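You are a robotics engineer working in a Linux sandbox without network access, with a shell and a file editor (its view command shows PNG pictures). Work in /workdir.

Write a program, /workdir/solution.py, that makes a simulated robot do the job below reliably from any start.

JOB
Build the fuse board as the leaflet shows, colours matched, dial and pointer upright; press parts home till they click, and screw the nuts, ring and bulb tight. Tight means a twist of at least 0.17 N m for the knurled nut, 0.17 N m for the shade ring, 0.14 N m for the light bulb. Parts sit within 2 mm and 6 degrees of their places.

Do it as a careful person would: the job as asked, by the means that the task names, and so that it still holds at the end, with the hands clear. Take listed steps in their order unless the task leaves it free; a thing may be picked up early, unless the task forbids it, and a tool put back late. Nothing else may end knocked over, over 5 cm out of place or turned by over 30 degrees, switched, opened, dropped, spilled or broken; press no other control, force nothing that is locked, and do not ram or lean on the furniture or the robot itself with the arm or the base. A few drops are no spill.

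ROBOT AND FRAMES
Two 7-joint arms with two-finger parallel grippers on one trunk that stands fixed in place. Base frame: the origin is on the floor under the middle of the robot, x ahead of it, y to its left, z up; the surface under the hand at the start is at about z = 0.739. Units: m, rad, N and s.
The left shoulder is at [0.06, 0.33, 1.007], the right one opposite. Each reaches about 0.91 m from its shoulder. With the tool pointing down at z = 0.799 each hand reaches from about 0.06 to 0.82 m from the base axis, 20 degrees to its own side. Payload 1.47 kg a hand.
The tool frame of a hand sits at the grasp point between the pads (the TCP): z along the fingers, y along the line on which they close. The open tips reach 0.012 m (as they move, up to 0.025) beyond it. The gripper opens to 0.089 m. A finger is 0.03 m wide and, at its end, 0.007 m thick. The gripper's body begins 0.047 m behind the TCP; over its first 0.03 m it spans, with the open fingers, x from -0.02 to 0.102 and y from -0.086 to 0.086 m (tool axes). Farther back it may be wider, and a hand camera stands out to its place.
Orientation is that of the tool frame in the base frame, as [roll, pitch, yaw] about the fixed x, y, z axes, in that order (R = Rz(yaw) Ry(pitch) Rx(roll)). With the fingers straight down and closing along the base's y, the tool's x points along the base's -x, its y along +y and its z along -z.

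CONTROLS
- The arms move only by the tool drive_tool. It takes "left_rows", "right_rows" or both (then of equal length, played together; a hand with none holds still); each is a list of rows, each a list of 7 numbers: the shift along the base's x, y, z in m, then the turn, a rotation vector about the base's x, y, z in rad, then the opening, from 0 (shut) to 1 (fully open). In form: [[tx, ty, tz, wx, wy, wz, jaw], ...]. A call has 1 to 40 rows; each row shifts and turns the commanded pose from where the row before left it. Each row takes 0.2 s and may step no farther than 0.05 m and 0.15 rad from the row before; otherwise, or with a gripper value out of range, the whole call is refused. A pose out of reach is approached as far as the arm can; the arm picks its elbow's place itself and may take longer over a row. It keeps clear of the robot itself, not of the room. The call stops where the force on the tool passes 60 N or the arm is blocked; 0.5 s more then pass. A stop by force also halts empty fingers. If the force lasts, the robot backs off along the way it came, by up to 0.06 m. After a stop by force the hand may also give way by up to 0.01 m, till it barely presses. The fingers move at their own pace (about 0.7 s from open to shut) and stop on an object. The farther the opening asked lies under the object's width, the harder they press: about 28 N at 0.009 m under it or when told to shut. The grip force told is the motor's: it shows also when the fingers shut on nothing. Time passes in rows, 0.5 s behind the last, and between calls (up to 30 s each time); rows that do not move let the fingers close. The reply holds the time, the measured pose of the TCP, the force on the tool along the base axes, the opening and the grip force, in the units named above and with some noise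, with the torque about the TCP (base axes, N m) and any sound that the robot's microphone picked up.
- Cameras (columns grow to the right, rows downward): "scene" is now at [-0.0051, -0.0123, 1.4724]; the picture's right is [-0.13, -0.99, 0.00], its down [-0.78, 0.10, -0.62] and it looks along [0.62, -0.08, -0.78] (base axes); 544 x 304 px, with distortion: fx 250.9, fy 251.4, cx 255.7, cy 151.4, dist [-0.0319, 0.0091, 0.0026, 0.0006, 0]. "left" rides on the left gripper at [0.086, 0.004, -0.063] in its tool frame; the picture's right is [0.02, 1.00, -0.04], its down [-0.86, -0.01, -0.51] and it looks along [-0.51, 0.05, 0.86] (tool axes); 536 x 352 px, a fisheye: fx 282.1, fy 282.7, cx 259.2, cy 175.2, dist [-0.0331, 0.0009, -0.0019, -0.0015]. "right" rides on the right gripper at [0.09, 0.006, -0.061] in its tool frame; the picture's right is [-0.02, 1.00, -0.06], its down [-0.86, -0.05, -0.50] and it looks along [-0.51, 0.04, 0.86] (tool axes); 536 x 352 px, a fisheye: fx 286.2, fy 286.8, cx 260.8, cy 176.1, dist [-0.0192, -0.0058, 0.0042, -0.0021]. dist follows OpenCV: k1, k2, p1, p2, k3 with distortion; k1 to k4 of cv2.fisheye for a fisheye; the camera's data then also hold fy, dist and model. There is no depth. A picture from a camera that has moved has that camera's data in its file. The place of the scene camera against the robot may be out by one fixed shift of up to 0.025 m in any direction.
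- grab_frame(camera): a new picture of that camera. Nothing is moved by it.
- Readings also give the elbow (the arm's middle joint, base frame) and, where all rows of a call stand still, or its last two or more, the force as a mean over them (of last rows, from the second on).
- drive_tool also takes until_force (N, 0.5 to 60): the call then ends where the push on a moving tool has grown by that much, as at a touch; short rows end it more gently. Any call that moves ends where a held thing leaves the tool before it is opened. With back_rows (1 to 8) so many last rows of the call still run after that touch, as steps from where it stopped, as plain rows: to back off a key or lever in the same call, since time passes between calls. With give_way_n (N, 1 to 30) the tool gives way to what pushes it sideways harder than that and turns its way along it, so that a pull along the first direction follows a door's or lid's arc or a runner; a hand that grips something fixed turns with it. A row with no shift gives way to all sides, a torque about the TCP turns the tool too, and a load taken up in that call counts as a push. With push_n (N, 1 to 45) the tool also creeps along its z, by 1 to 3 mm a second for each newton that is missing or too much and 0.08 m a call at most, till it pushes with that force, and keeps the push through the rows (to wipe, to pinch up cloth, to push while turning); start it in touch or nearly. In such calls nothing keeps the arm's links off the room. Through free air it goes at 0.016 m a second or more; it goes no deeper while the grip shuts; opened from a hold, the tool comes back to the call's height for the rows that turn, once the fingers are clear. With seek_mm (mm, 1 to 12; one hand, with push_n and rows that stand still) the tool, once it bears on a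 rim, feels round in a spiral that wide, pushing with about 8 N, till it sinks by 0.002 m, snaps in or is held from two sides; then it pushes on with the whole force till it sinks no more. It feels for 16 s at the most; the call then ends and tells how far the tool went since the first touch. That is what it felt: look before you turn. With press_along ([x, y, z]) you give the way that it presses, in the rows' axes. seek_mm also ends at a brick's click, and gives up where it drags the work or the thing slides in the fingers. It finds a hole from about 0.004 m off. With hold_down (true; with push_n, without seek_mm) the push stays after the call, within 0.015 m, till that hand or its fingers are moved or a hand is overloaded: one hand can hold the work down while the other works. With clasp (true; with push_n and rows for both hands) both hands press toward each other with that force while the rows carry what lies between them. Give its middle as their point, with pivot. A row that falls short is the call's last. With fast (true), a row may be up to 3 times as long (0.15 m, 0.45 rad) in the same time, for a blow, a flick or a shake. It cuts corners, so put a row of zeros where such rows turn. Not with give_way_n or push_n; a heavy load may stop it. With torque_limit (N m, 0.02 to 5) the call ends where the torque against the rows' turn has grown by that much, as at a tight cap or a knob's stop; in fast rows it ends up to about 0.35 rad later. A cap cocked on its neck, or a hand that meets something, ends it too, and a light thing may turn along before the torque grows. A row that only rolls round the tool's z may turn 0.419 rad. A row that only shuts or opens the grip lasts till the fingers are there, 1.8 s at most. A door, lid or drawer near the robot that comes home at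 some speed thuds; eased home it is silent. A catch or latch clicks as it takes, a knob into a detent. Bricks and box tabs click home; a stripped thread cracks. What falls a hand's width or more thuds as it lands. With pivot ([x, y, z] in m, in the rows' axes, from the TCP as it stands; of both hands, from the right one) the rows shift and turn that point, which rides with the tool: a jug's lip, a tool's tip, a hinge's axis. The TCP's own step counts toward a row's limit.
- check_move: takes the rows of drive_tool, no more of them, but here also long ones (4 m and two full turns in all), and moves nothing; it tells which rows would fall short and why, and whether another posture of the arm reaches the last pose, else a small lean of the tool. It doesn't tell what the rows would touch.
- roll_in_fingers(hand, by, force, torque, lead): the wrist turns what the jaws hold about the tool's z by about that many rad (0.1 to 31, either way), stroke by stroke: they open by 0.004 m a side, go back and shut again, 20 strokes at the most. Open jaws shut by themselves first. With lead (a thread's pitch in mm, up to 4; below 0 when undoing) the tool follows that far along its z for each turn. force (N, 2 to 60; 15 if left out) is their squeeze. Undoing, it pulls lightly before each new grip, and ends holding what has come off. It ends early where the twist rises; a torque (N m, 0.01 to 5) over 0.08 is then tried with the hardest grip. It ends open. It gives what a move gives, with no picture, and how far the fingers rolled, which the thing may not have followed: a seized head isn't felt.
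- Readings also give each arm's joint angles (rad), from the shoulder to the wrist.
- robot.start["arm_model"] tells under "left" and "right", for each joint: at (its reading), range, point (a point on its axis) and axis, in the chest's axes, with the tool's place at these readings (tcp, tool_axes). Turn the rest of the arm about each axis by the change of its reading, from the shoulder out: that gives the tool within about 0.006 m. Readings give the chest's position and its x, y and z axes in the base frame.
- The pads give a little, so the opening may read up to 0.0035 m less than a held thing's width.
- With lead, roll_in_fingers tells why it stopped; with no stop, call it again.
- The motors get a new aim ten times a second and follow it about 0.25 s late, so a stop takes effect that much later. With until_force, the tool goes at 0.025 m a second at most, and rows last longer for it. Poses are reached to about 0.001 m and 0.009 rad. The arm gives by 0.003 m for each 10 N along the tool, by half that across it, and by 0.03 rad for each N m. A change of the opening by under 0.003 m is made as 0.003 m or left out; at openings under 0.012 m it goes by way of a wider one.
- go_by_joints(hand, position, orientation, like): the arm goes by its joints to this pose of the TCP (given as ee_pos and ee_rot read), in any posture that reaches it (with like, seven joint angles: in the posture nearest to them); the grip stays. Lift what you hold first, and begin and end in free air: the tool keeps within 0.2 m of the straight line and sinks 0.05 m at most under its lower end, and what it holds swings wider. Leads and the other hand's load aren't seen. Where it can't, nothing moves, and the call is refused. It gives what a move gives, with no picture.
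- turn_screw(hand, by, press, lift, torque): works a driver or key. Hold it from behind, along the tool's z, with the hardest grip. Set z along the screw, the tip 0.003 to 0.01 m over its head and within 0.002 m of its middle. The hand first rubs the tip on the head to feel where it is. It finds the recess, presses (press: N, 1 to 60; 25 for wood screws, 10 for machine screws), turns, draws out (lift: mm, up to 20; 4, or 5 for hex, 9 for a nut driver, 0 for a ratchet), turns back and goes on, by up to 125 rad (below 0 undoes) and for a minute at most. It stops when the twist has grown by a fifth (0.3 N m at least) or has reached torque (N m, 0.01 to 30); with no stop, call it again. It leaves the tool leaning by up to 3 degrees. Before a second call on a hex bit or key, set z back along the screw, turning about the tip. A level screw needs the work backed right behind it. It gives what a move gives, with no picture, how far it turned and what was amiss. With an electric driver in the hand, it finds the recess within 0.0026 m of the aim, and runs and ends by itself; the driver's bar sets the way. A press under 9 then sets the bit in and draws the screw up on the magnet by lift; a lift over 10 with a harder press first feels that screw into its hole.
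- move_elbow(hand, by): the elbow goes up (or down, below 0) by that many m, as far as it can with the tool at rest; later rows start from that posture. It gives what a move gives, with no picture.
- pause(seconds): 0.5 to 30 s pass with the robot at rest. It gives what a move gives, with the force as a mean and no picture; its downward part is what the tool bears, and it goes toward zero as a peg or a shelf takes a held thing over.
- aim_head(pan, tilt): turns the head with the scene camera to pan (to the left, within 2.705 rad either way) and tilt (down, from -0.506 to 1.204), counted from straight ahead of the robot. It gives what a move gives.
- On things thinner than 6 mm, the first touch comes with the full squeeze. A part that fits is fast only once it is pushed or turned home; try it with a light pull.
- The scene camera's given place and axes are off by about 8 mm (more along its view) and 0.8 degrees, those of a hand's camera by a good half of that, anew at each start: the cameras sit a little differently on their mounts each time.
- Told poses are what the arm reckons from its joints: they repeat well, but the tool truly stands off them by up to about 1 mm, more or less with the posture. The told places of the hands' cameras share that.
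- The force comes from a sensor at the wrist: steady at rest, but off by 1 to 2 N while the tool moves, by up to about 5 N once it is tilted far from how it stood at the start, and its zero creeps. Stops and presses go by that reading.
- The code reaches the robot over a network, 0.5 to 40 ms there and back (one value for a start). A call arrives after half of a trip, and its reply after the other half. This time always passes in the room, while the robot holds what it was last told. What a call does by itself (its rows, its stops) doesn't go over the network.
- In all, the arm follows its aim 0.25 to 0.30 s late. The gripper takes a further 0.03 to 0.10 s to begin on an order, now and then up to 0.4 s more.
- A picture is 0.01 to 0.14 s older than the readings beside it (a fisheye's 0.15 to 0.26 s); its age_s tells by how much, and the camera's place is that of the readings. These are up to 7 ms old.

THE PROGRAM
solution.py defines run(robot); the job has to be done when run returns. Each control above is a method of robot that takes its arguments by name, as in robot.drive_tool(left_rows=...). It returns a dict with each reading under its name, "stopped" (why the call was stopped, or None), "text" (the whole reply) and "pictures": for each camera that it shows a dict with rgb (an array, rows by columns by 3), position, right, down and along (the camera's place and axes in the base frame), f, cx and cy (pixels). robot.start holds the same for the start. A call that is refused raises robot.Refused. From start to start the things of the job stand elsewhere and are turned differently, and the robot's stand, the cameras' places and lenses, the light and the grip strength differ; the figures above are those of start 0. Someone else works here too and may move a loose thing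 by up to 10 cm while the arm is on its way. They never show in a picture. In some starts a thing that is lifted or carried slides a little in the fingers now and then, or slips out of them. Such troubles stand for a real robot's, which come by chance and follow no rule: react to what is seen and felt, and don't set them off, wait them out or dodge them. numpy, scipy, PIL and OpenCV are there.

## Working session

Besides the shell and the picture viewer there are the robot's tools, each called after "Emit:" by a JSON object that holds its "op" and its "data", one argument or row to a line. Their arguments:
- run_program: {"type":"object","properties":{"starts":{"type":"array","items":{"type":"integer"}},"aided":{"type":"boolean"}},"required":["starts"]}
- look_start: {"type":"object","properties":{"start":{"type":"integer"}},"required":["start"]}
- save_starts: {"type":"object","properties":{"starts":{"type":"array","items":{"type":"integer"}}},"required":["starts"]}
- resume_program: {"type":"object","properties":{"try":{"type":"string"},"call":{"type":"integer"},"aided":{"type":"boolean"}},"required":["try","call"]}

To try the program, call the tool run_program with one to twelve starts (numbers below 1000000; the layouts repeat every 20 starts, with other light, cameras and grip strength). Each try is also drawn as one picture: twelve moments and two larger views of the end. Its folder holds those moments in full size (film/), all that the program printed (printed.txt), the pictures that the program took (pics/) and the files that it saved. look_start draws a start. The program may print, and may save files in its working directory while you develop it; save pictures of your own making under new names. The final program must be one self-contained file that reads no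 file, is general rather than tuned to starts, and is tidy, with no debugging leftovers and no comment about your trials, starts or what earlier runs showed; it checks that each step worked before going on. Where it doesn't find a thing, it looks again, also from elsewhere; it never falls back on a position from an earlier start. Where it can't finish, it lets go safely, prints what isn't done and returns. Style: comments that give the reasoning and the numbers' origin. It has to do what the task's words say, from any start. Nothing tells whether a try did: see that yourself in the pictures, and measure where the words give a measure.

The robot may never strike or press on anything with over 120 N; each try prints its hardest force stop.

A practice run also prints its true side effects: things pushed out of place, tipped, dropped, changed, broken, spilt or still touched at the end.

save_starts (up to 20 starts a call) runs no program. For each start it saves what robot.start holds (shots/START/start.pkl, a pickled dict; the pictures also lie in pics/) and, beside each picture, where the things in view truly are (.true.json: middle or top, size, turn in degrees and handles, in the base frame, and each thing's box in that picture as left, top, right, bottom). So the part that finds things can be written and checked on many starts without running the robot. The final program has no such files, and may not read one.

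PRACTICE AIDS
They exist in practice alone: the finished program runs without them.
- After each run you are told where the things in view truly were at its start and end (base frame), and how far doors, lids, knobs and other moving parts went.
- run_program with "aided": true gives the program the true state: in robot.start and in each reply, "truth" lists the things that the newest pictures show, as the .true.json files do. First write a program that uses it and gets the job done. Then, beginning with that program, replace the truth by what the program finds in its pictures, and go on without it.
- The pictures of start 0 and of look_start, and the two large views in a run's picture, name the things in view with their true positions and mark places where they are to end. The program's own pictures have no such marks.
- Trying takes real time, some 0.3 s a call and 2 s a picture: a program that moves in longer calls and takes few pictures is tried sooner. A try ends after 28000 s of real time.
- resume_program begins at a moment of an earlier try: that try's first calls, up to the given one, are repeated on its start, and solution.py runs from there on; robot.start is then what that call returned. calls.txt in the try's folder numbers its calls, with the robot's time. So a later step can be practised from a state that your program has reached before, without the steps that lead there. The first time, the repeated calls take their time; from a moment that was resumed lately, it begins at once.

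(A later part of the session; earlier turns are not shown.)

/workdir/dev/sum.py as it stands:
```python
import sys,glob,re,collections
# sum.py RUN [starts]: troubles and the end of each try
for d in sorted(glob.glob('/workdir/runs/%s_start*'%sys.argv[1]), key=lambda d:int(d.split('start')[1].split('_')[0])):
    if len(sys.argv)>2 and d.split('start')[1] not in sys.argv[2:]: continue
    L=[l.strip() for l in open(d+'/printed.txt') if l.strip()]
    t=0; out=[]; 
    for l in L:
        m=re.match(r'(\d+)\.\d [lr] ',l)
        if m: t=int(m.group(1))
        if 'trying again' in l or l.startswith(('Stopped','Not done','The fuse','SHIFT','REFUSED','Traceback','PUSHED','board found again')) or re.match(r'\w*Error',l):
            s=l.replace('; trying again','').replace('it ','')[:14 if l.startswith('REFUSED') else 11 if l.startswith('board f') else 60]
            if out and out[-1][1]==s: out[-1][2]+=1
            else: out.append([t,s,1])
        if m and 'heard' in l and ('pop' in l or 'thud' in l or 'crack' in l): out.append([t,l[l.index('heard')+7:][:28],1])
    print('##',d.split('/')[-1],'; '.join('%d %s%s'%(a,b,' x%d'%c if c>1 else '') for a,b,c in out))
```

Emit:
{"op": "run_program", "data": {
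  "starts": [80,81,83,84,85,87,89,93,94,95,96,97]
}}

```text
start 80: the program ran to its end; ended at 2248 s after 1451 calls; force stops 0; side effects: none; picture: runs/043_start80/film.png
truly, at the start (base frame, m): fuse board middle [0.677, -0.101, 0.772], turned -87.0 degrees; neutral block middle [0.434, 0.261, 0.748], turned -15.0 degrees; brass link middle [0.442, -0.178, 0.745], turned 33.0 degrees; red-marked fuse base middle [0.647, -0.435, 0.753], turned 89.0 degrees; red-marked fuse carrier middle [0.644, -0.492, 0.752], turned 83.0 degrees; pilot lamp middle [0.692, 0.17, 0.753], turned -145.0 degrees; blue-marked fuse base middle [0.759, 0.313, 0.753], turned -77.0 degrees; blue-marked fuse carrier middle [0.828, 0.075, 0.752], turned -107.0 degrees; pilot lamp middle [0.831, 0.0, 0.753], turned 74.0 degrees; yellow-marked fuse base middle [0.663, -0.382, 0.753], turned -85.0 degrees; yellow-marked fuse carrier middle [0.612, 0.286, 0.752], turned 71.0 degrees; pilot lamp middle [0.689, 0.1, 0.753], turned 31.0 degrees; voltmeter middle [0.592, -0.306, 0.755], turned -119.0 degrees; selector knob middle [0.475, 0.194, 0.75], turned -73.0 degrees; cable bush middle [0.872, -0.539, 0.75], turned -16.0 degrees; cable bush middle [0.38, 0.002, 0.75], turned 161.0 degrees
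truly, at the end (base frame, m): fuse board middle [0.673, -0.105, 0.772], turned -87.0 degrees; neutral block middle [0.638, -0.22, 0.786], turned -86.0 degrees; brass link middle [0.637, -0.22, 0.8], turned 93.0 degrees; red-marked fuse base middle [0.653, -0.054, 0.791], turned 94.0 degrees; red-marked fuse carrier middle [0.653, -0.054, 0.808], turned -86.0 degrees; pilot lamp middle [0.734, -0.049, 0.776], turned -157.0 degrees; blue-marked fuse base middle [0.656, -0.106, 0.791], turned -87.0 degrees; blue-marked fuse carrier middle [0.656, -0.106, 0.808], turned 93.0 degrees; pilot lamp middle [0.737, -0.101, 0.776], turned 110.0 degrees; yellow-marked fuse base middle [0.659, -0.158, 0.791], turned 93.0 degrees; yellow-marked fuse carrier middle [0.659, -0.158, 0.808], turned -87.0 degrees; pilot lamp middle [0.74, -0.153, 0.776], turned -116.0 degrees; voltmeter middle [0.718, 0.01, 0.774], turned -88.0 degrees; selector knob middle [0.63, 0.005, 0.788], turned -87.0 degrees; cable bush middle [0.59, -0.083, 0.776], turned -5.0 degrees; cable bush middle [0.593, -0.136, 0.776], turned -170.0 degrees

start 81: the program ran to its end; ended at 2023 s after 1372 calls; force stops 0; side effects: none; picture: runs/043_start81/film.png
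truly, at the start (base frame, m): fuse board middle [0.624, 0.03, 0.772], turned -79.0 degrees; neutral block middle [0.388, -0.012, 0.746], turned 41.0 degrees; brass link middle [0.445, -0.11, 0.743], turned -175.0 degrees; yellow-marked fuse base middle [0.579, 0.359, 0.751], turned 0.0 degrees; yellow-marked fuse carrier middle [0.507, -0.351, 0.75], turned -119.0 degrees; pilot lamp middle [0.762, 0.25, 0.751], turned -44.0 degrees; red-marked fuse base middle [0.357, 0.338, 0.751], turned 130.0 degrees; red-marked fuse carrier middle [0.797, 0.344, 0.75], turned -107.0 degrees; pilot lamp middle [0.477, 0.356, 0.751], turned -19.0 degrees; blue-marked fuse base middle [0.751, 0.418, 0.751], turned 72.0 degrees; blue-marked fuse carrier middle [0.852, -0.44, 0.75], turned -98.0 degrees; pilot lamp middle [0.522, 0.247, 0.751], turned 92.0 degrees; voltmeter middle [0.656, 0.262, 0.754], turned -103.0 degrees; selector knob middle [0.569, -0.272, 0.748], turned -113.0 degrees; cable bush middle [0.705, -0.269, 0.748], turned 26.0 degrees; cable bush middle [0.37, -0.316, 0.748], turned 128.0 degrees
truly, at the end (base frame, m): fuse board middle [0.619, 0.035, 0.772], turned -82.0 degrees; neutral block middle [0.593, -0.091, 0.786], turned 99.0 degrees; brass link middle [0.592, -0.091, 0.801], turned 99.0 degrees; yellow-marked fuse base middle [0.593, 0.088, 0.791], turned -82.0 degrees; yellow-marked fuse carrier middle [0.593, 0.088, 0.81], turned 98.0 degrees; pilot lamp middle [0.679, 0.1, 0.776], turned -127.0 degrees; red-marked fuse base middle [0.601, 0.033, 0.791], turned 98.0 degrees; red-marked fuse carrier middle [0.601, 0.033, 0.81], turned 98.0 degrees; pilot lamp middle [0.687, 0.045, 0.776], turned 83.0 degrees; blue-marked fuse base middle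 [0.609, -0.022, 0.791], turned 98.0 degrees; blue-marked fuse carrier middle [0.609, -0.022, 0.81], turned -82.0 degrees; pilot lamp middle [0.695, -0.01, 0.776], turned -145.0 degrees; voltmeter middle [0.656, 0.161, 0.774], turned -82.0 degrees; selector knob middle [0.562, 0.148, 0.789], turned -82.0 degrees; cable bush middle [0.529, 0.051, 0.776], turned 23.0 degrees; cable bush middle [0.537, -0.005, 0.776], turned -114.0 degrees

start 83: the program ran to its end; ended at 2054 s after 1385 calls; force stops 0; side effects: none; picture: runs/043_start83/film.png
truly, at the start (base frame, m): fuse board middle [0.587, 0.082, 0.77], turned -100.0 degrees; neutral block middle [0.657, 0.308, 0.744], turned 121.0 degrees; brass link middle [0.38, -0.071, 0.741], turned 94.0 degrees; red-marked fuse base middle [0.375, 0.3, 0.749], turned 85.0 degrees; red-marked fuse carrier middle [0.548, 0.38, 0.748], turned 160.0 degrees; pilot lamp middle [0.361, 0.369, 0.749], turned -113.0 degrees; blue-marked fuse base middle [0.746, 0.298, 0.749], turned -166.0 degrees; blue-marked fuse carrier middle [0.708, 0.469, 0.748], turned -50.0 degrees; pilot lamp middle [0.595, 0.548, 0.749], turned -92.0 degrees; yellow-marked fuse base middle [0.456, -0.162, 0.749], turned 45.0 degrees; yellow-marked fuse carrier middle [0.258, 0.288, 0.748], turned -160.0 degrees; pilot lamp middle [0.456, 0.434, 0.749], turned -15.0 degrees; voltmeter middle [0.569, -0.162, 0.752], turned 113.0 degrees; selector knob middle [0.571, -0.385, 0.746], turned 61.0 degrees; cable bush middle [0.672, -0.158, 0.745], turned 74.0 degrees; cable bush middle [0.756, -0.172, 0.745], turned 18.0 degrees
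truly, at the end (base frame, m): fuse board middle [0.586, 0.079, 0.77], turned -100.0 degrees; neutral block middle [0.519, -0.037, 0.785], turned 80.0 degrees; brass link middle [0.52, -0.037, 0.801], turned 80.0 degrees; red-marked fuse base middle [0.577, 0.139, 0.79], turned 80.0 degrees; red-marked fuse carrier middle [0.577, 0.139, 0.81], turned -99.0 degrees; pilot lamp middle [0.665, 0.124, 0.775], turned 156.0 degrees; blue-marked fuse base middle [0.567, 0.082, 0.79], turned -100.0 degrees; blue-marked fuse carrier middle [0.567, 0.082, 0.81], turned -100.0 degrees; pilot lamp middle [0.655, 0.067, 0.775], turned -93.0 degrees; yellow-marked fuse base middle [0.558, 0.026, 0.79], turned 81.0 degrees; yellow-marked fuse carrier middle [0.558, 0.026, 0.81], turned -99.0 degrees; pilot lamp middle [0.646, 0.011, 0.775], turned -62.0 degrees; voltmeter middle [0.663, 0.19, 0.773], turned -101.0 degrees; selector knob middle [0.566, 0.207, 0.788], turned -100.0 degrees; cable bush middle [0.493, 0.065, 0.775], turned 74.0 degrees; cable bush middle [0.502, 0.123, 0.775], turned -23.0 degrees

start 84: the program ran to its end; ended at 1907 s after 1251 calls; force stops 0; side effects: none; picture: runs/043_start84/film.png
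truly, at the start (base frame, m): fuse board middle [0.612, -0.021, 0.785], turned -79.0 degrees; neutral block middle [0.609, -0.24, 0.759], turned 79.0 degrees; brass link middle [0.683, 0.267, 0.756], turned 68.0 degrees; blue-marked fuse base middle [0.482, 0.362, 0.764], turned -168.0 degrees; blue-marked fuse carrier middle [0.506, 0.213, 0.763], turned 39.0 degrees; pilot lamp middle [0.811, 0.231, 0.764], turned 48.0 degrees; yellow-marked fuse base middle [0.408, -0.469, 0.764], turned -160.0 degrees; yellow-marked fuse carrier middle [0.595, -0.453, 0.763], turned 71.0 degrees; pilot lamp middle [0.758, 0.007, 0.764], turned -52.0 degrees; red-marked fuse base middle [0.752, 0.398, 0.764], turned 86.0 degrees; red-marked fuse carrier middle [0.41, 0.256, 0.763], turned 23.0 degrees; pilot lamp middle [0.654, 0.331, 0.764], turned 11.0 degrees; voltmeter middle [0.389, -0.141, 0.767], turned -142.0 degrees; selector knob middle [0.347, 0.083, 0.761], turned -12.0 degrees; cable bush middle [0.815, -0.466, 0.761], turned 21.0 degrees; cable bush middle [0.739, -0.287, 0.761], turned -126.0 degrees
truly, at the end (base frame, m): fuse board middle [0.611, -0.021, 0.785], turned -78.0 degrees; neutral block middle [0.591, -0.151, 0.8], turned 101.0 degrees; brass link middle [0.592, -0.151, 0.815], turned 101.0 degrees; blue-marked fuse base middle [0.582, 0.03, 0.805], turned 101.0 degrees; blue-marked fuse carrier middle [0.582, 0.03, 0.824], turned -79.0 degrees; pilot lamp middle [0.668, 0.048, 0.789], turned -124.0 degrees; yellow-marked fuse base middle [0.593, -0.025, 0.805], turned -78.0 degrees; yellow-marked fuse carrier middle [0.593, -0.025, 0.824], turned -79.0 degrees; pilot lamp middle [0.679, -0.007, 0.789], turned -49.0 degrees; red-marked fuse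 base middle [0.604, -0.08, 0.805], turned -78.0 degrees; red-marked fuse carrier middle [0.604, -0.08, 0.824], turned -78.0 degrees; pilot lamp middle [0.69, -0.062, 0.789], turned 144.0 degrees; voltmeter middle [0.642, 0.108, 0.787], turned -79.0 degrees; selector knob middle [0.548, 0.089, 0.802], turned -78.0 degrees; cable bush middle [0.519, -0.011, 0.789], turned 33.0 degrees; cable bush middle [0.531, -0.067, 0.789], turned -71.0 degrees

start 85: the program ran to its end; ended at 2230 s after 1438 calls; force stops 0; side effects: none; picture: runs/043_start85/film.png
truly, at the start (base frame, m): fuse board middle [0.596, -0.096, 0.768], turned -90.0 degrees; neutral block middle [0.577, 0.209, 0.741], turned -57.0 degrees; brass link middle [0.481, -0.425, 0.738], turned -119.0 degrees; yellow-marked fuse base middle [0.513, -0.513, 0.746], turned 84.0 degrees; yellow-marked fuse carrier middle [0.363, -0.139, 0.745], turned 59.0 degrees; pilot lamp middle [0.723, 0.315, 0.746], turned 132.0 degrees; red-marked fuse base middle [0.412, 0.275, 0.746], turned 169.0 degrees; red-marked fuse carrier middle [0.526, -0.315, 0.745], turned -97.0 degrees; pilot lamp middle [0.805, 0.134, 0.746], turned -73.0 degrees; blue-marked fuse base middle [0.679, -0.371, 0.746], turned 160.0 degrees; blue-marked fuse carrier middle [0.715, 0.128, 0.745], turned 173.0 degrees; pilot lamp middle [0.36, 0.121, 0.746], turned -35.0 degrees; voltmeter middle [0.903, 0.252, 0.749], turned -70.0 degrees; selector knob middle [0.461, -0.36, 0.743], turned -75.0 degrees; cable bush middle [0.748, -0.133, 0.743], turned -167.0 degrees; cable bush middle [0.342, -0.195, 0.743], turned 9.0 degrees
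truly, at the end (base frame, m): fuse board middle [0.595, -0.098, 0.768], turned -89.0 degrees; neutral block middle [0.551, -0.224, 0.783], turned -89.0 degrees; brass link middle [0.551, -0.224, 0.799], turned -89.0 degrees; yellow-marked fuse base middle [0.576, -0.041, 0.788], turned 91.0 degrees; yellow-marked fuse carrier middle [0.576, -0.041, 0.808], turned -89.0 degrees; pilot lamp middle [0.666, -0.04, 0.772], turned -23.0 degrees; red-marked fuse base middle [0.577, -0.099, 0.788], turned 91.0 degrees; red-marked fuse carrier middle [0.576, -0.099, 0.808], turned 91.0 degrees; pilot lamp middle [0.666, -0.098, 0.772], turned 1.0 degrees; blue-marked fuse base middle [0.577, -0.156, 0.788], turned -89.0 degrees; blue-marked fuse carrier middle [0.577, -0.156, 0.808], turned 91.0 degrees; pilot lamp middle [0.667, -0.155, 0.772], turned -58.0 degrees; voltmeter middle [0.651, 0.025, 0.77], turned -90.0 degrees; selector knob middle [0.553, 0.024, 0.786], turned -89.0 degrees; cable bush middle [0.505, -0.07, 0.772], turned 22.0 degrees; cable bush middle [0.506, -0.129, 0.772], turned -21.0 degrees

start 87: the program ran to its end; ended at 2366 s after 1554 calls; force stops 0; side effects: none; picture: runs/043_start87/film.png
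truly, at the start (base frame, m): fuse board middle [0.625, -0.024, 0.782], turned -96.0 degrees; neutral block middle [0.417, 0.04, 0.754], turned -178.0 degrees; brass link middle [0.694, -0.266, 0.751], turned -118.0 degrees; yellow-marked fuse base middle [0.404, -0.327, 0.76], turned 61.0 degrees; yellow-marked fuse carrier middle [0.462, 0.416, 0.759], turned -106.0 degrees; pilot lamp middle [0.66, 0.344, 0.76], turned -97.0 degrees; blue-marked fuse base middle [0.403, 0.275, 0.76], turned 93.0 degrees; blue-marked fuse carrier middle [0.749, 0.297, 0.759], turned -46.0 degrees; pilot lamp middle [0.602, 0.456, 0.76], turned -66.0 degrees; red-marked fuse base middle [0.565, 0.268, 0.76], turned -99.0 degrees; red-marked fuse carrier middle [0.771, 0.42, 0.759], turned -137.0 degrees; pilot lamp middle [0.727, 0.227, 0.76], turned -160.0 degrees; voltmeter middle [0.578, 0.205, 0.763], turned -87.0 degrees; selector knob middle [0.787, -0.432, 0.756], turned 27.0 degrees; cable bush middle [0.923, -0.318, 0.756], turned -119.0 degrees; cable bush middle [0.601, -0.276, 0.756], turned -21.0 degrees
truly, at the end (base frame, m): fuse board middle [0.625, -0.024, 0.782], turned -96.0 degrees; neutral block middle [0.564, -0.148, 0.797], turned 84.0 degrees; brass link middle [0.564, -0.147, 0.814], turned -97.0 degrees; yellow-marked fuse base middle [0.612, 0.037, 0.803], turned -96.0 degrees; yellow-marked fuse carrier middle [0.612, 0.037, 0.823], turned -96.0 degrees; pilot lamp middle [0.704, 0.026, 0.787], turned 49.0 degrees; blue-marked fuse base middle [0.605, -0.022, 0.803], turned 84.0 degrees; blue-marked fuse carrier middle [0.605, -0.022, 0.823], turned 84.0 degrees; pilot lamp middle [0.698, -0.033, 0.787], turned 90.0 degrees; red-marked fuse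 base middle [0.599, -0.081, 0.803], turned -96.0 degrees; red-marked fuse carrier middle [0.599, -0.081, 0.823], turned -96.0 degrees; pilot lamp middle [0.691, -0.092, 0.787], turned -158.0 degrees; voltmeter middle [0.698, 0.096, 0.784], turned -98.0 degrees; selector knob middle [0.597, 0.107, 0.8], turned -96.0 degrees; cable bush middle [0.536, 0.016, 0.786], turned -58.0 degrees; cable bush middle [0.529, -0.044, 0.786], turned 63.0 degrees

start 89: the program ran to its end; ended at 1900 s after 1230 calls; force stops 0; side effects: none; picture: runs/043_start89/film.png
truly, at the start (base frame, m): fuse board middle [0.61, 0.04, 0.777], turned -93.0 degrees; neutral block middle [0.412, -0.321, 0.75], turned 94.0 degrees; brass link middle [0.337, -0.179, 0.747], turned -33.0 degrees; blue-marked fuse base middle [0.662, 0.3, 0.755], turned 161.0 degrees; blue-marked fuse carrier middle [0.429, 0.261, 0.754], turned -21.0 degrees; pilot lamp middle [0.579, 0.519, 0.755], turned -46.0 degrees; yellow-marked fuse base middle [0.52, 0.29, 0.755], turned -32.0 degrees; yellow-marked fuse carrier middle [0.858, -0.371, 0.754], turned 69.0 degrees; pilot lamp middle [0.722, 0.261, 0.755], turned -12.0 degrees; red-marked fuse base middle [0.511, 0.464, 0.755], turned -9.0 degrees; red-marked fuse carrier middle [0.393, 0.08, 0.754], turned 86.0 degrees; pilot lamp middle [0.697, 0.449, 0.755], turned -142.0 degrees; voltmeter middle [0.625, -0.224, 0.758], turned -101.0 degrees; selector knob middle [0.645, -0.425, 0.752], turned -174.0 degrees; cable bush middle [0.39, -0.03, 0.752], turned -1.0 degrees; cable bush middle [0.746, -0.17, 0.752], turned 139.0 degrees
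truly, at the end (base frame, m): fuse board middle [0.612, 0.04, 0.777], turned -92.0 degrees; neutral block middle [0.559, -0.084, 0.792], turned 88.0 degrees; brass link middle [0.56, -0.084, 0.808], turned -93.0 degrees; blue-marked fuse base middle [0.595, 0.1, 0.798], turned 87.0 degrees; blue-marked fuse carrier middle [0.595, 0.1, 0.818], turned 87.0 degrees; pilot lamp middle [0.686, 0.096, 0.782], turned -166.0 degrees; yellow-marked fuse base middle [0.593, 0.041, 0.798], turned 87.0 degrees; yellow-marked fuse carrier middle [0.593, 0.041, 0.818], turned 87.0 degrees; pilot lamp middle [0.684, 0.037, 0.782], turned -155.0 degrees; red-marked fuse base middle [0.59, -0.017, 0.798], turned -93.0 degrees; red-marked fuse carrier middle [0.59, -0.017, 0.818], turned -93.0 degrees; pilot lamp middle [0.681, -0.021, 0.782], turned 121.0 degrees; voltmeter middle [0.675, 0.163, 0.779], turned -93.0 degrees; selector knob middle [0.576, 0.167, 0.795], turned -92.0 degrees; cable bush middle [0.519, 0.015, 0.782], turned -34.0 degrees; cable bush middle [0.522, 0.074, 0.782], turned -20.0 degrees

start 93: the program ran to its end; ended at 2183 s after 1502 calls; force stops 0; side effects: none; picture: runs/043_start93/film.png
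truly, at the start (base frame, m): fuse board middle [0.443, 0.147, 0.768], turned -1.0 degrees; neutral block middle [0.554, -0.061, 0.744], turned 19.0 degrees; brass link middle [0.694, 0.08, 0.741], turned -87.0 degrees; blue-marked fuse base middle [0.714, 0.575, 0.749], turned 103.0 degrees; blue-marked fuse carrier middle [0.387, 0.38, 0.748], turned -154.0 degrees; pilot lamp middle [0.677, 0.459, 0.749], turned -8.0 degrees; red-marked fuse base middle [0.668, -0.1, 0.749], turned 6.0 degrees; red-marked fuse carrier middle [0.695, 0.165, 0.748], turned -92.0 degrees; pilot lamp middle [0.645, 0.22, 0.749], turned -11.0 degrees; yellow-marked fuse base middle [0.54, 0.364, 0.749], turned 12.0 degrees; yellow-marked fuse carrier middle [0.728, 0.283, 0.748], turned 77.0 degrees; pilot lamp middle [0.501, 0.535, 0.749], turned 122.0 degrees; voltmeter middle [0.672, -0.328, 0.751], turned 140.0 degrees; selector knob middle [0.589, 0.415, 0.746], turned 5.0 degrees; cable bush middle [0.435, -0.29, 0.745], turned 29.0 degrees; cable bush middle [0.433, -0.149, 0.745], turned -72.0 degrees
truly, at the end (base frame, m): fuse board middle [0.442, 0.147, 0.768], turned -2.0 degrees; neutral block middle [0.556, 0.102, 0.782], turned -2.0 degrees; brass link middle [0.555, 0.101, 0.796], turned -2.0 degrees; blue-marked fuse base middle [0.389, 0.132, 0.787], turned -2.0 degrees; blue-marked fuse carrier middle [0.389, 0.132, 0.805], turned 178.0 degrees; pilot lamp middle [0.392, 0.214, 0.772], turned 4.0 degrees; red-marked fuse base middle [0.442, 0.13, 0.787], turned -2.0 degrees; red-marked fuse carrier middle [0.442, 0.13, 0.805], turned -2.0 degrees; pilot lamp middle [0.444, 0.212, 0.772], turned 103.0 degrees; yellow-marked fuse base middle [0.494, 0.129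, 0.787], turned -2.0 degrees; yellow-marked fuse carrier middle [0.494, 0.129, 0.805], turned -2.0 degrees; pilot lamp middle [0.497, 0.211, 0.772], turned -105.0 degrees; voltmeter middle [0.331, 0.203, 0.77], turned -2.0 degrees; selector knob middle [0.328, 0.114, 0.784], turned 0.0 degrees; cable bush middle [0.413, 0.066, 0.772], turned 106.0 degrees; cable bush middle [0.466, 0.064, 0.772], turned -3.0 degrees

start 94: the program ran to its end; ended at 2165 s after 1423 calls; force stops 0; side effects: none; picture: runs/043_start94/film.png
truly, at the start (base frame, m): fuse board middle [0.606, -0.026, 0.786], turned -79.0 degrees; neutral block middle [0.362, -0.193, 0.758], turned 179.0 degrees; brass link middle [0.389, 0.144, 0.755], turned -21.0 degrees; yellow-marked fuse base middle [0.678, 0.441, 0.764], turned -83.0 degrees; yellow-marked fuse carrier middle [0.675, 0.217, 0.763], turned -101.0 degrees; pilot lamp middle [0.602, 0.369, 0.764], turned -98.0 degrees; blue-marked fuse base middle [0.528, 0.439, 0.764], turned 153.0 degrees; blue-marked fuse carrier middle [0.513, 0.277, 0.763], turned 31.0 degrees; pilot lamp middle [0.791, 0.285, 0.764], turned -99.0 degrees; red-marked fuse base middle [0.422, 0.019, 0.764], turned 12.0 degrees; red-marked fuse carrier middle [0.362, -0.448, 0.763], turned -88.0 degrees; pilot lamp middle [0.581, 0.262, 0.764], turned 152.0 degrees; voltmeter middle [0.655, -0.259, 0.767], turned -116.0 degrees; selector knob middle [0.461, -0.246, 0.76], turned 42.0 degrees; cable bush middle [0.779, -0.113, 0.76], turned -15.0 degrees; cable bush middle [0.782, 0.381, 0.76], turned 1.0 degrees
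truly, at the end (base frame, m): fuse board middle [0.606, -0.026, 0.786], turned -79.0 degrees; neutral block middle [0.583, -0.161, 0.801], turned 101.0 degrees; brass link middle [0.583, -0.161, 0.817], turned -79.0 degrees; yellow-marked fuse base middle [0.576, 0.029, 0.807], turned -80.0 degrees; yellow-marked fuse carrier middle [0.576, 0.029, 0.827], turned -80.0 degrees; pilot lamp middle [0.667, 0.045, 0.79], turned 51.0 degrees; blue-marked fuse base middle [0.587, -0.03, 0.807], turned 101.0 degrees; blue-marked fuse carrier middle [0.587, -0.03, 0.827], turned 101.0 degrees; pilot lamp middle [0.678, -0.013, 0.79], turned -25.0 degrees; red-marked fuse base middle [0.597, -0.088, 0.807], turned 101.0 degrees; red-marked fuse carrier middle [0.597, -0.088, 0.827], turned -79.0 degrees; pilot lamp middle [0.688, -0.071, 0.79], turned -40.0 degrees; voltmeter middle [0.641, 0.11, 0.788], turned -80.0 degrees; selector knob middle [0.541, 0.091, 0.804], turned -80.0 degrees; cable bush middle [0.509, -0.013, 0.79], turned -40.0 degrees; cable bush middle [0.52, -0.073, 0.79], turned 9.0 degrees

start 95: the program ran to its end; ended at 1991 s after 1393 calls; force stops 0; side effects: none; picture: runs/043_start95/film.png
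truly, at the start (base frame, m): fuse board middle [0.661, -0.05, 0.77], turned -90.0 degrees; neutral block middle [0.473, 0.19, 0.746], turned 114.0 degrees; brass link middle [0.488, -0.106, 0.743], turned -84.0 degrees; red-marked fuse base middle [0.679, 0.194, 0.751], turned -44.0 degrees; red-marked fuse carrier middle [0.585, 0.365, 0.75], turned -77.0 degrees; pilot lamp middle [0.675, 0.346, 0.751], turned 120.0 degrees; blue-marked fuse base middle [0.668, 0.434, 0.751], turned -53.0 degrees; blue-marked fuse carrier middle [0.466, -0.227, 0.75], turned -94.0 degrees; pilot lamp middle [0.773, 0.314, 0.751], turned 131.0 degrees; yellow-marked fuse base middle [0.873, 0.253, 0.751], turned 149.0 degrees; yellow-marked fuse carrier middle [0.772, -0.318, 0.75], turned 138.0 degrees; pilot lamp middle [0.56, 0.259, 0.751], turned 17.0 degrees; voltmeter middle [0.467, -0.007, 0.754], turned -111.0 degrees; selector knob middle [0.508, -0.181, 0.748], turned 108.0 degrees; cable bush middle [0.845, -0.378, 0.748], turned -124.0 degrees; cable bush middle [0.698, -0.258, 0.748], turned -117.0 degrees
truly, at the end (base frame, m): fuse board middle [0.66, -0.051, 0.77], turned -90.0 degrees; neutral block middle [0.619, -0.165, 0.784], turned 91.0 degrees; brass link middle [0.62, -0.164, 0.798], turned -90.0 degrees; red-marked fuse base middle [0.643, 0.002, 0.789], turned -90.0 degrees; red-marked fuse carrier middle [0.643, 0.002, 0.807], turned -89.0 degrees; pilot lamp middle [0.725, 0.002, 0.775], turned -163.0 degrees; blue-marked fuse base middle [0.643, -0.051, 0.789], turned -90.0 degrees; blue-marked fuse carrier middle [0.643, -0.051, 0.807], turned 91.0 degrees; pilot lamp middle [0.725, -0.05, 0.775], turned 134.0 degrees; yellow-marked fuse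 base middle [0.644, -0.103, 0.789], turned 91.0 degrees; yellow-marked fuse carrier middle [0.644, -0.103, 0.807], turned -89.0 degrees; pilot lamp middle [0.725, -0.102, 0.775], turned 133.0 degrees; voltmeter middle [0.712, 0.062, 0.773], turned -90.0 degrees; selector knob middle [0.622, 0.061, 0.787], turned -89.0 degrees; cable bush middle [0.579, -0.078, 0.775], turned -125.0 degrees; cable bush middle [0.578, -0.025, 0.775], turned 114.0 degrees

start 96: the program ran to its end; ended at 2980 s after 2089 calls; force stops 0; side effects: none; picture: runs/043_start96/film.png
truly, at the start (base frame, m): fuse board middle [0.405, -0.086, 0.776], turned 4.0 degrees; neutral block middle [0.493, -0.297, 0.751], turned -124.0 degrees; brass link middle [0.39, -0.278, 0.748], turned 25.0 degrees; red-marked fuse base middle [0.503, 0.202, 0.756], turned 32.0 degrees; red-marked fuse carrier middle [0.367, 0.307, 0.755], turned -52.0 degrees; pilot lamp middle [0.544, 0.388, 0.756], turned -89.0 degrees; blue-marked fuse base middle [0.53, 0.125, 0.756], turned 136.0 degrees; blue-marked fuse carrier middle [0.5, 0.305, 0.755], turned 159.0 degrees; pilot lamp middle [0.602, -0.012, 0.756], turned 97.0 degrees; yellow-marked fuse base middle [0.365, 0.145, 0.756], turned 66.0 degrees; yellow-marked fuse carrier middle [0.69, 0.11, 0.755], turned 41.0 degrees; pilot lamp middle [0.646, 0.273, 0.756], turned -39.0 degrees; voltmeter middle [0.821, -0.282, 0.758], turned -31.0 degrees; selector knob middle [0.679, 0.037, 0.753], turned -21.0 degrees; cable bush middle [0.716, -0.256, 0.752], turned 156.0 degrees; cable bush middle [0.681, -0.112, 0.752], turned 99.0 degrees
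truly, at the end (base frame, m): fuse board middle [0.405, -0.087, 0.776], turned 3.0 degrees; neutral block middle [0.528, -0.124, 0.791], turned -177.0 degrees; brass link middle [0.528, -0.124, 0.806], turned 3.0 degrees; red-marked fuse base middle [0.351, -0.109, 0.796], turned 3.0 degrees; red-marked fuse carrier middle [0.351, -0.109, 0.815], turned -177.0 degrees; pilot lamp middle [0.346, -0.023, 0.781], turned -15.0 degrees; blue-marked fuse base middle [0.406, -0.105, 0.796], turned -177.0 degrees; blue-marked fuse carrier middle [0.406, -0.106, 0.815], turned 3.0 degrees; pilot lamp middle [0.401, -0.02, 0.781], turned -97.0 degrees; yellow-marked fuse base middle [0.461, -0.102, 0.796], turned 3.0 degrees; yellow-marked fuse carrier middle [0.461, -0.102, 0.814], turned 3.0 degrees; pilot lamp middle [0.456, -0.016, 0.781], turned 51.0 degrees; voltmeter middle [0.284, -0.04, 0.779], turned 4.0 degrees; selector knob middle [0.289, -0.134, 0.793], turned 4.0 degrees; cable bush middle [0.382, -0.175, 0.781], turned -84.0 degrees; cable bush middle [0.438, -0.172, 0.781], turned 167.0 degrees

start 97: the program ran to its end; ended at 1904 s after 1288 calls; force stops 0; side effects: none; picture: runs/043_start97/film.png
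truly, at the start (base frame, m): fuse board middle [0.605, -0.027, 0.778], turned -88.0 degrees; neutral block middle [0.709, 0.436, 0.751], turned -3.0 degrees; brass link middle [0.405, -0.185, 0.748], turned -51.0 degrees; red-marked fuse base middle [0.404, 0.148, 0.757], turned 105.0 degrees; red-marked fuse carrier middle [0.514, -0.419, 0.755], turned -177.0 degrees; pilot lamp middle [0.551, 0.307, 0.757], turned 39.0 degrees; yellow-marked fuse base middle [0.78, -0.066, 0.757], turned 166.0 degrees; yellow-marked fuse carrier middle [0.376, -0.051, 0.755], turned -11.0 degrees; pilot lamp middle [0.807, 0.31, 0.757], turned -177.0 degrees; blue-marked fuse base middle [0.574, 0.436, 0.757], turned -132.0 degrees; blue-marked fuse carrier middle [0.455, 0.397, 0.755], turned 164.0 degrees; pilot lamp middle [0.732, 0.194, 0.757], turned -40.0 degrees; voltmeter middle [0.69, -0.292, 0.759], turned 15.0 degrees; selector knob middle [0.656, -0.236, 0.753], turned 175.0 degrees; cable bush middle [0.735, -0.465, 0.753], turned 144.0 degrees; cable bush middle [0.663, -0.438, 0.753], turned -9.0 degrees
truly, at the end (base frame, m): fuse board middle [0.604, -0.028, 0.778], turned -88.0 degrees; neutral block middle [0.563, -0.153, 0.793], turned -88.0 degrees; brass link middle [0.564, -0.153, 0.808], turned -88.0 degrees; red-marked fuse base middle [0.584, 0.028, 0.798], turned 92.0 degrees; red-marked fuse carrier middle [0.584, 0.028, 0.817], turned 92.0 degrees; pilot lamp middle [0.672, 0.031, 0.782], turned -126.0 degrees; yellow-marked fuse base middle [0.586, -0.028, 0.798], turned 92.0 degrees; yellow-marked fuse carrier middle [0.586, -0.028, 0.817], turned 92.0 degrees; pilot lamp middle [0.674, -0.025, 0.782], turned -44.0 degrees; blue-marked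 fuse base middle [0.588, -0.085, 0.798], turned 92.0 degrees; blue-marked fuse carrier middle [0.588, -0.085, 0.817], turned -88.0 degrees; pilot lamp middle [0.676, -0.082, 0.782], turned 138.0 degrees; voltmeter middle [0.657, 0.096, 0.78], turned -88.0 degrees; selector knob middle [0.56, 0.092, 0.795], turned -88.0 degrees; cable bush middle [0.517, -0.06, 0.782], turned -98.0 degrees; cable bush middle [0.515, -0.002, 0.782], turned 19.0 degrees
```

```bash
cd /workdir; python3 dev/sum.py 043
```

```text
## 043_start80 564 voltmeter: sits askew; 1515 knurled nut: slipped out of the fingers; 2245 The fuse board is built.
## 043_start81 178 REFUSED left {; 522 fuse base: is not held as planned; 1518 shade ring: did not go in x2; 2019 The fuse board is built.
## 043_start83 134 cable bush: the fingers shut on nothing; 199 REFUSED left {; 948 fuse carrier: slipped out of the fingers x2; 2049 The fuse board is built.
## 043_start84 1732 REFUSED left {; 1904 The fuse board is built.
## 043_start85 5 REFUSED left { x2; 533 voltmeter: slipped out of the fingers; 586 voltmeter: has slid in the fingers; 754 fuse base: slipped out of the fingers; 971 fuse carrier: has slid in the fingers; 1104 fuse carrier: the fingers shut on nothing; 1187 neutral block: slipped out of the fingers; 2227 The fuse board is built.
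## 043_start87 142 cable bush: has slid in the fingers; 531 pilot lamp: has slid in the fingers; 922 fuse carrier: slipped out of the fingers; 982 fuse carrier: the fingers shut on nothing; 1206 fuse carrier: has slid in the fingers; 2362 The fuse board is built.
## 043_start89 7 REFUSED left {; 1896 The fuse board is built.
## 043_start93 462 voltmeter: has slid in the fingers; 1781 light bulb: slipped out of the fingers; 1815 light bulb: had to be pushed into the open x3; 1928 board found; 1989 light bulb: had to be pushed into the open; 2179 The fuse board is built.
## 043_start94 146 cable bush: the fingers shut on nothing; 551 voltmeter: slipped out of the fingers; 1897 light bulb: slipped out of the fingers; 2058 pop; 2161 The fuse board is built.
## 043_start95 723 fuse carrier: has slid in the fingers; 1883 pop; 1986 The fuse board is built.
## 043_start96 494 voltmeter: the fingers met something x4; 583 board found; 1919 pop; 1994 pop; 2088 pop; 2142 light bulb: did not go home; 2181 pop; 2261 pop; 2341 pop; 2394 light bulb: did not go home; 2434 pop; 2510 pop; 2586 pop; 2640 light bulb: did not go home; 2680 pop; 2807 light bulb: a fitted part has come loose; 2880 board found; 2976 The fuse board is built.
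## 043_start97 698 REFUSED right  x2; 1131 knurled nut: slipped out of the fingers; 1150 REFUSED right ; 1900 The fuse board is built.
```

```bash
cd /workdir && awk '/===== light bulb/{f=1} f' runs/043_start96/printed.txt | grep -E "^    (PRESS|twists|MEND|stroke|insert|SHIFT|fastened)|trying|heard" | cut -c1-190 | head -150
```

```text
    insert left 12.8 of 18.9
    PRESS light bulb lean 0 touch 7.6 end 7.6 0
    stroke 0 at 6.6 N 2.6 drag 0.5
    stroke 1 at -6.2 N 3.3 drag 0.8
    stroke 2 at 6.3 N 1.1 drag 0.8
    stroke 3 at -6.3 N 3.1 drag 1.1
    stroke 4 at 6.6 N 2.6 drag 0.2
    stroke 5 at -6.3 N 3.5 drag 1.1
    stroke 6 at 6.6 N 2.4 drag 0.6
    stroke 7 at -6.2 N 3.6 drag 1.1
    stroke 8 at 6.4 N 1.8 drag 0.9
    stroke 9 at -6.3 N 3.5 drag 1.4
    stroke 10 at 6.4 N 2.4 drag 0.8
    stroke 11 at -6.2 N 2.3 drag 0.9
    stroke 12 at 6.7 N 2.1 drag 1.2
1919.1 r drive d=[-18.3, -12.2, 0.0] [506.7, -18.0, 866.4] F [0.6, 0.5, 0.5] g56.0  heard: pop
    stroke 13 at -8.4 N 0.5 drag 0.2
    twists []
    MEND lamp holder
1950.8 r drive d=[-2.1, -1.5, -6.0] [526.8, -28.4, 817.3] F [4.6, 4.4, 26.3] g44.4  heard: snap
    PRESS light bulb lean 0 touch -0.1 end -0.1 0
    stroke 0 at 6.9 N 3.5 drag 3.2
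1994.9 r drive d=[-18.4, -12.0, 0.0] [507.4, -18.0, 865.9] F [0.9, 0.8, 0.5] g57.2  heard: pop
    stroke 1 at -7.5 N 0.6 drag 0.3
    twists []
    MEND lamp holder
2034.4 r drive d=[-2.0, -1.2, -6.0] [524.1, -30.1, 817.1] F [3.1, 3.7, 27.6] g44.0  heard: snap
    PRESS light bulb lean 0 touch -0.1 end -0.1 0
    stroke 0 at 7.0 N 2.7 drag 2.1
    stroke 1 at -6.4 N 2.6 drag 2.1
    stroke 2 at 7.2 N 2.7 drag 2.1
2088.3 r drive d=[-18.3, -12.2, 0.0] [507.1, -17.4, 866.1] F [0.6, 1.0, 0.3] g57.2  heard: pop
    stroke 3 at -8.3 N 0.1 drag 0.1
    twists []
    MEND lamp holder
2125.4 r drive d=[-2.3, -2.0, -6.0] [527.2, -28.6, 817.3] F [4.8, 4.2, 28.1] g42.8  heard: snap
    PRESS light bulb lean 0 touch -0.2 end -0.2 0
light bulb: it did not go home; trying again
    PRESS light bulb lean 0 touch -0.3 end -0.3 0
    stroke 0 at 6.5 N 3.2 drag 2.8
2181.1 r drive d=[-18.3, -12.1, 0.0] [507.4, -18.5, 866.0] F [0.7, 0.8, 0.2] g57.2  heard: pop
    stroke 1 at -8.0 N 0.5 drag 0.0
    twists []
    MEND lamp holder
2223.1 r drive d=[10.5, 7.1, 26.0] [525.3, -30.4, 817.5] F [-3.9, -3.8, 7.8] g42.4  heard: snap
    PRESS light bulb lean 0 touch -0.3 end -0.3 0
    stroke 0 at 6.7 N 2.9 drag 2.2
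2261.9 r drive d=[-18.3, -12.1, 0.0] [507.0, -17.4, 866.1] F [1.1, 1.0, 0.6] g57.2  heard: pop
    stroke 1 at -8.9 N 0.2 drag 0.5
    twists []
    MEND lamp holder
2305.3 r drive d=[-2.0, -1.8, -6.0] [508.7, -16.1, 817.1] F [3.0, 2.9, 43.8] g42.4  heard: snap
    PRESS light bulb lean 0 touch -0.4 end -0.4 0
2341.3 r drive d=[18.4, 12.1, 0.0] [535.8, -20.3, 866.1] F [0.2, 0.9, 0.3] g57.2  heard: pop
    stroke 0 at 8.7 N -0.2 drag 0.4
    twists []
    MEND lamp holder
2377.2 r drive d=[10.2, 6.8, 25.9] [525.0, -30.4, 817.5] F [-1.0, -1.7, 6.8] g42.4  heard: snap
    PRESS light bulb lean 0 touch -0.0 end -0.0 0
light bulb: it did not go home; trying again
    PRESS light bulb lean 0 touch -0.3 end -0.3 0
    stroke 0 at 7.5 N 2.6 drag 1.9
2434.4 r drive d=[-18.3, -12.2, 0.0] [506.9, -17.9, 866.7] F [0.6, 0.7, 0.4] g57.2  heard: pop
    stroke 1 at -8.0 N 0.3 drag 0.3
    twists []
    MEND lamp holder
2467.6 r drive d=[-2.4, -1.5, -6.0] [524.1, -29.7, 817.3] F [2.6, 3.0, 27.9] g44.0  heard: snap
    PRESS light bulb lean 0 touch -0.2 end -0.2 0
    stroke 0 at 6.8 N 3.1 drag 2.0
2510.5 r drive d=[-18.3, -12.2, 0.0] [507.1, -17.7, 865.3] F [0.2, 0.8, 0.4] g57.2  heard: pop
    stroke 1 at -8.4 N 0.1 drag 0.1
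    twists []
    MEND lamp holder
2545.3 r drive d=[-2.4, -1.3, -6.0] [526.9, -28.5, 817.0] F [3.1, 4.0, 27.5] g44.4  heard: snap
    PRESS light bulb lean 0 touch -0.1 end -0.1 0
    stroke 0 at 6.9 N 2.9 drag 1.8
2586.3 r drive d=[-18.5, -11.9, 0.0] [507.1, -17.8, 865.8] F [0.5, 0.8, 0.8] g57.2  heard: pop
    stroke 1 at -8.0 N 0.0 drag 0.2
    twists []
    MEND lamp holder
2622.2 r drive d=[-2.7, -1.7, -6.0] [508.5, -16.4, 817.2] F [4.5, 2.9, 24.8] g43.6  heard: snap
    PRESS light bulb lean 0 touch -0.3 end -0.3 0
light bulb: it did not go home; trying again
    PRESS light bulb lean 0 touch -0.2 end -0.2 0
    stroke 0 at 6.6 N 2.2 drag 2.1
2680.8 r drive d=[-18.3, -12.1, 0.0] [507.8, -17.6, 866.6] F [0.4, 1.0, 0.8] g57.2  heard: pop
    stroke 1 at -8.5 N -0.1 drag 0.3
    twists []
    MEND lamp holder
    MEND pilot lamp
    MEND fuse carrier
    MEND fuse base
light bulb: a fitted part has come loose; trying again
    MEND lamp holder
2828.2 r drive d=[-1.6, -1.3, -6.0] [523.1, -29.0, 816.0] F [2.2, 4.7, 25.0] g52.8  heard: snap
    PRESS light bulb lean 0 touch -0.1 end -0.1 0
    stroke 0 at 6.7 N 2.7 drag 2.1
    stroke 1 at -7.0 N 3.5 drag 2.4
    twists [0.8 0.8]
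    PRESS light bulb lean 0 touch -0.1 end -0.1 0
    fastened light bulb None
```

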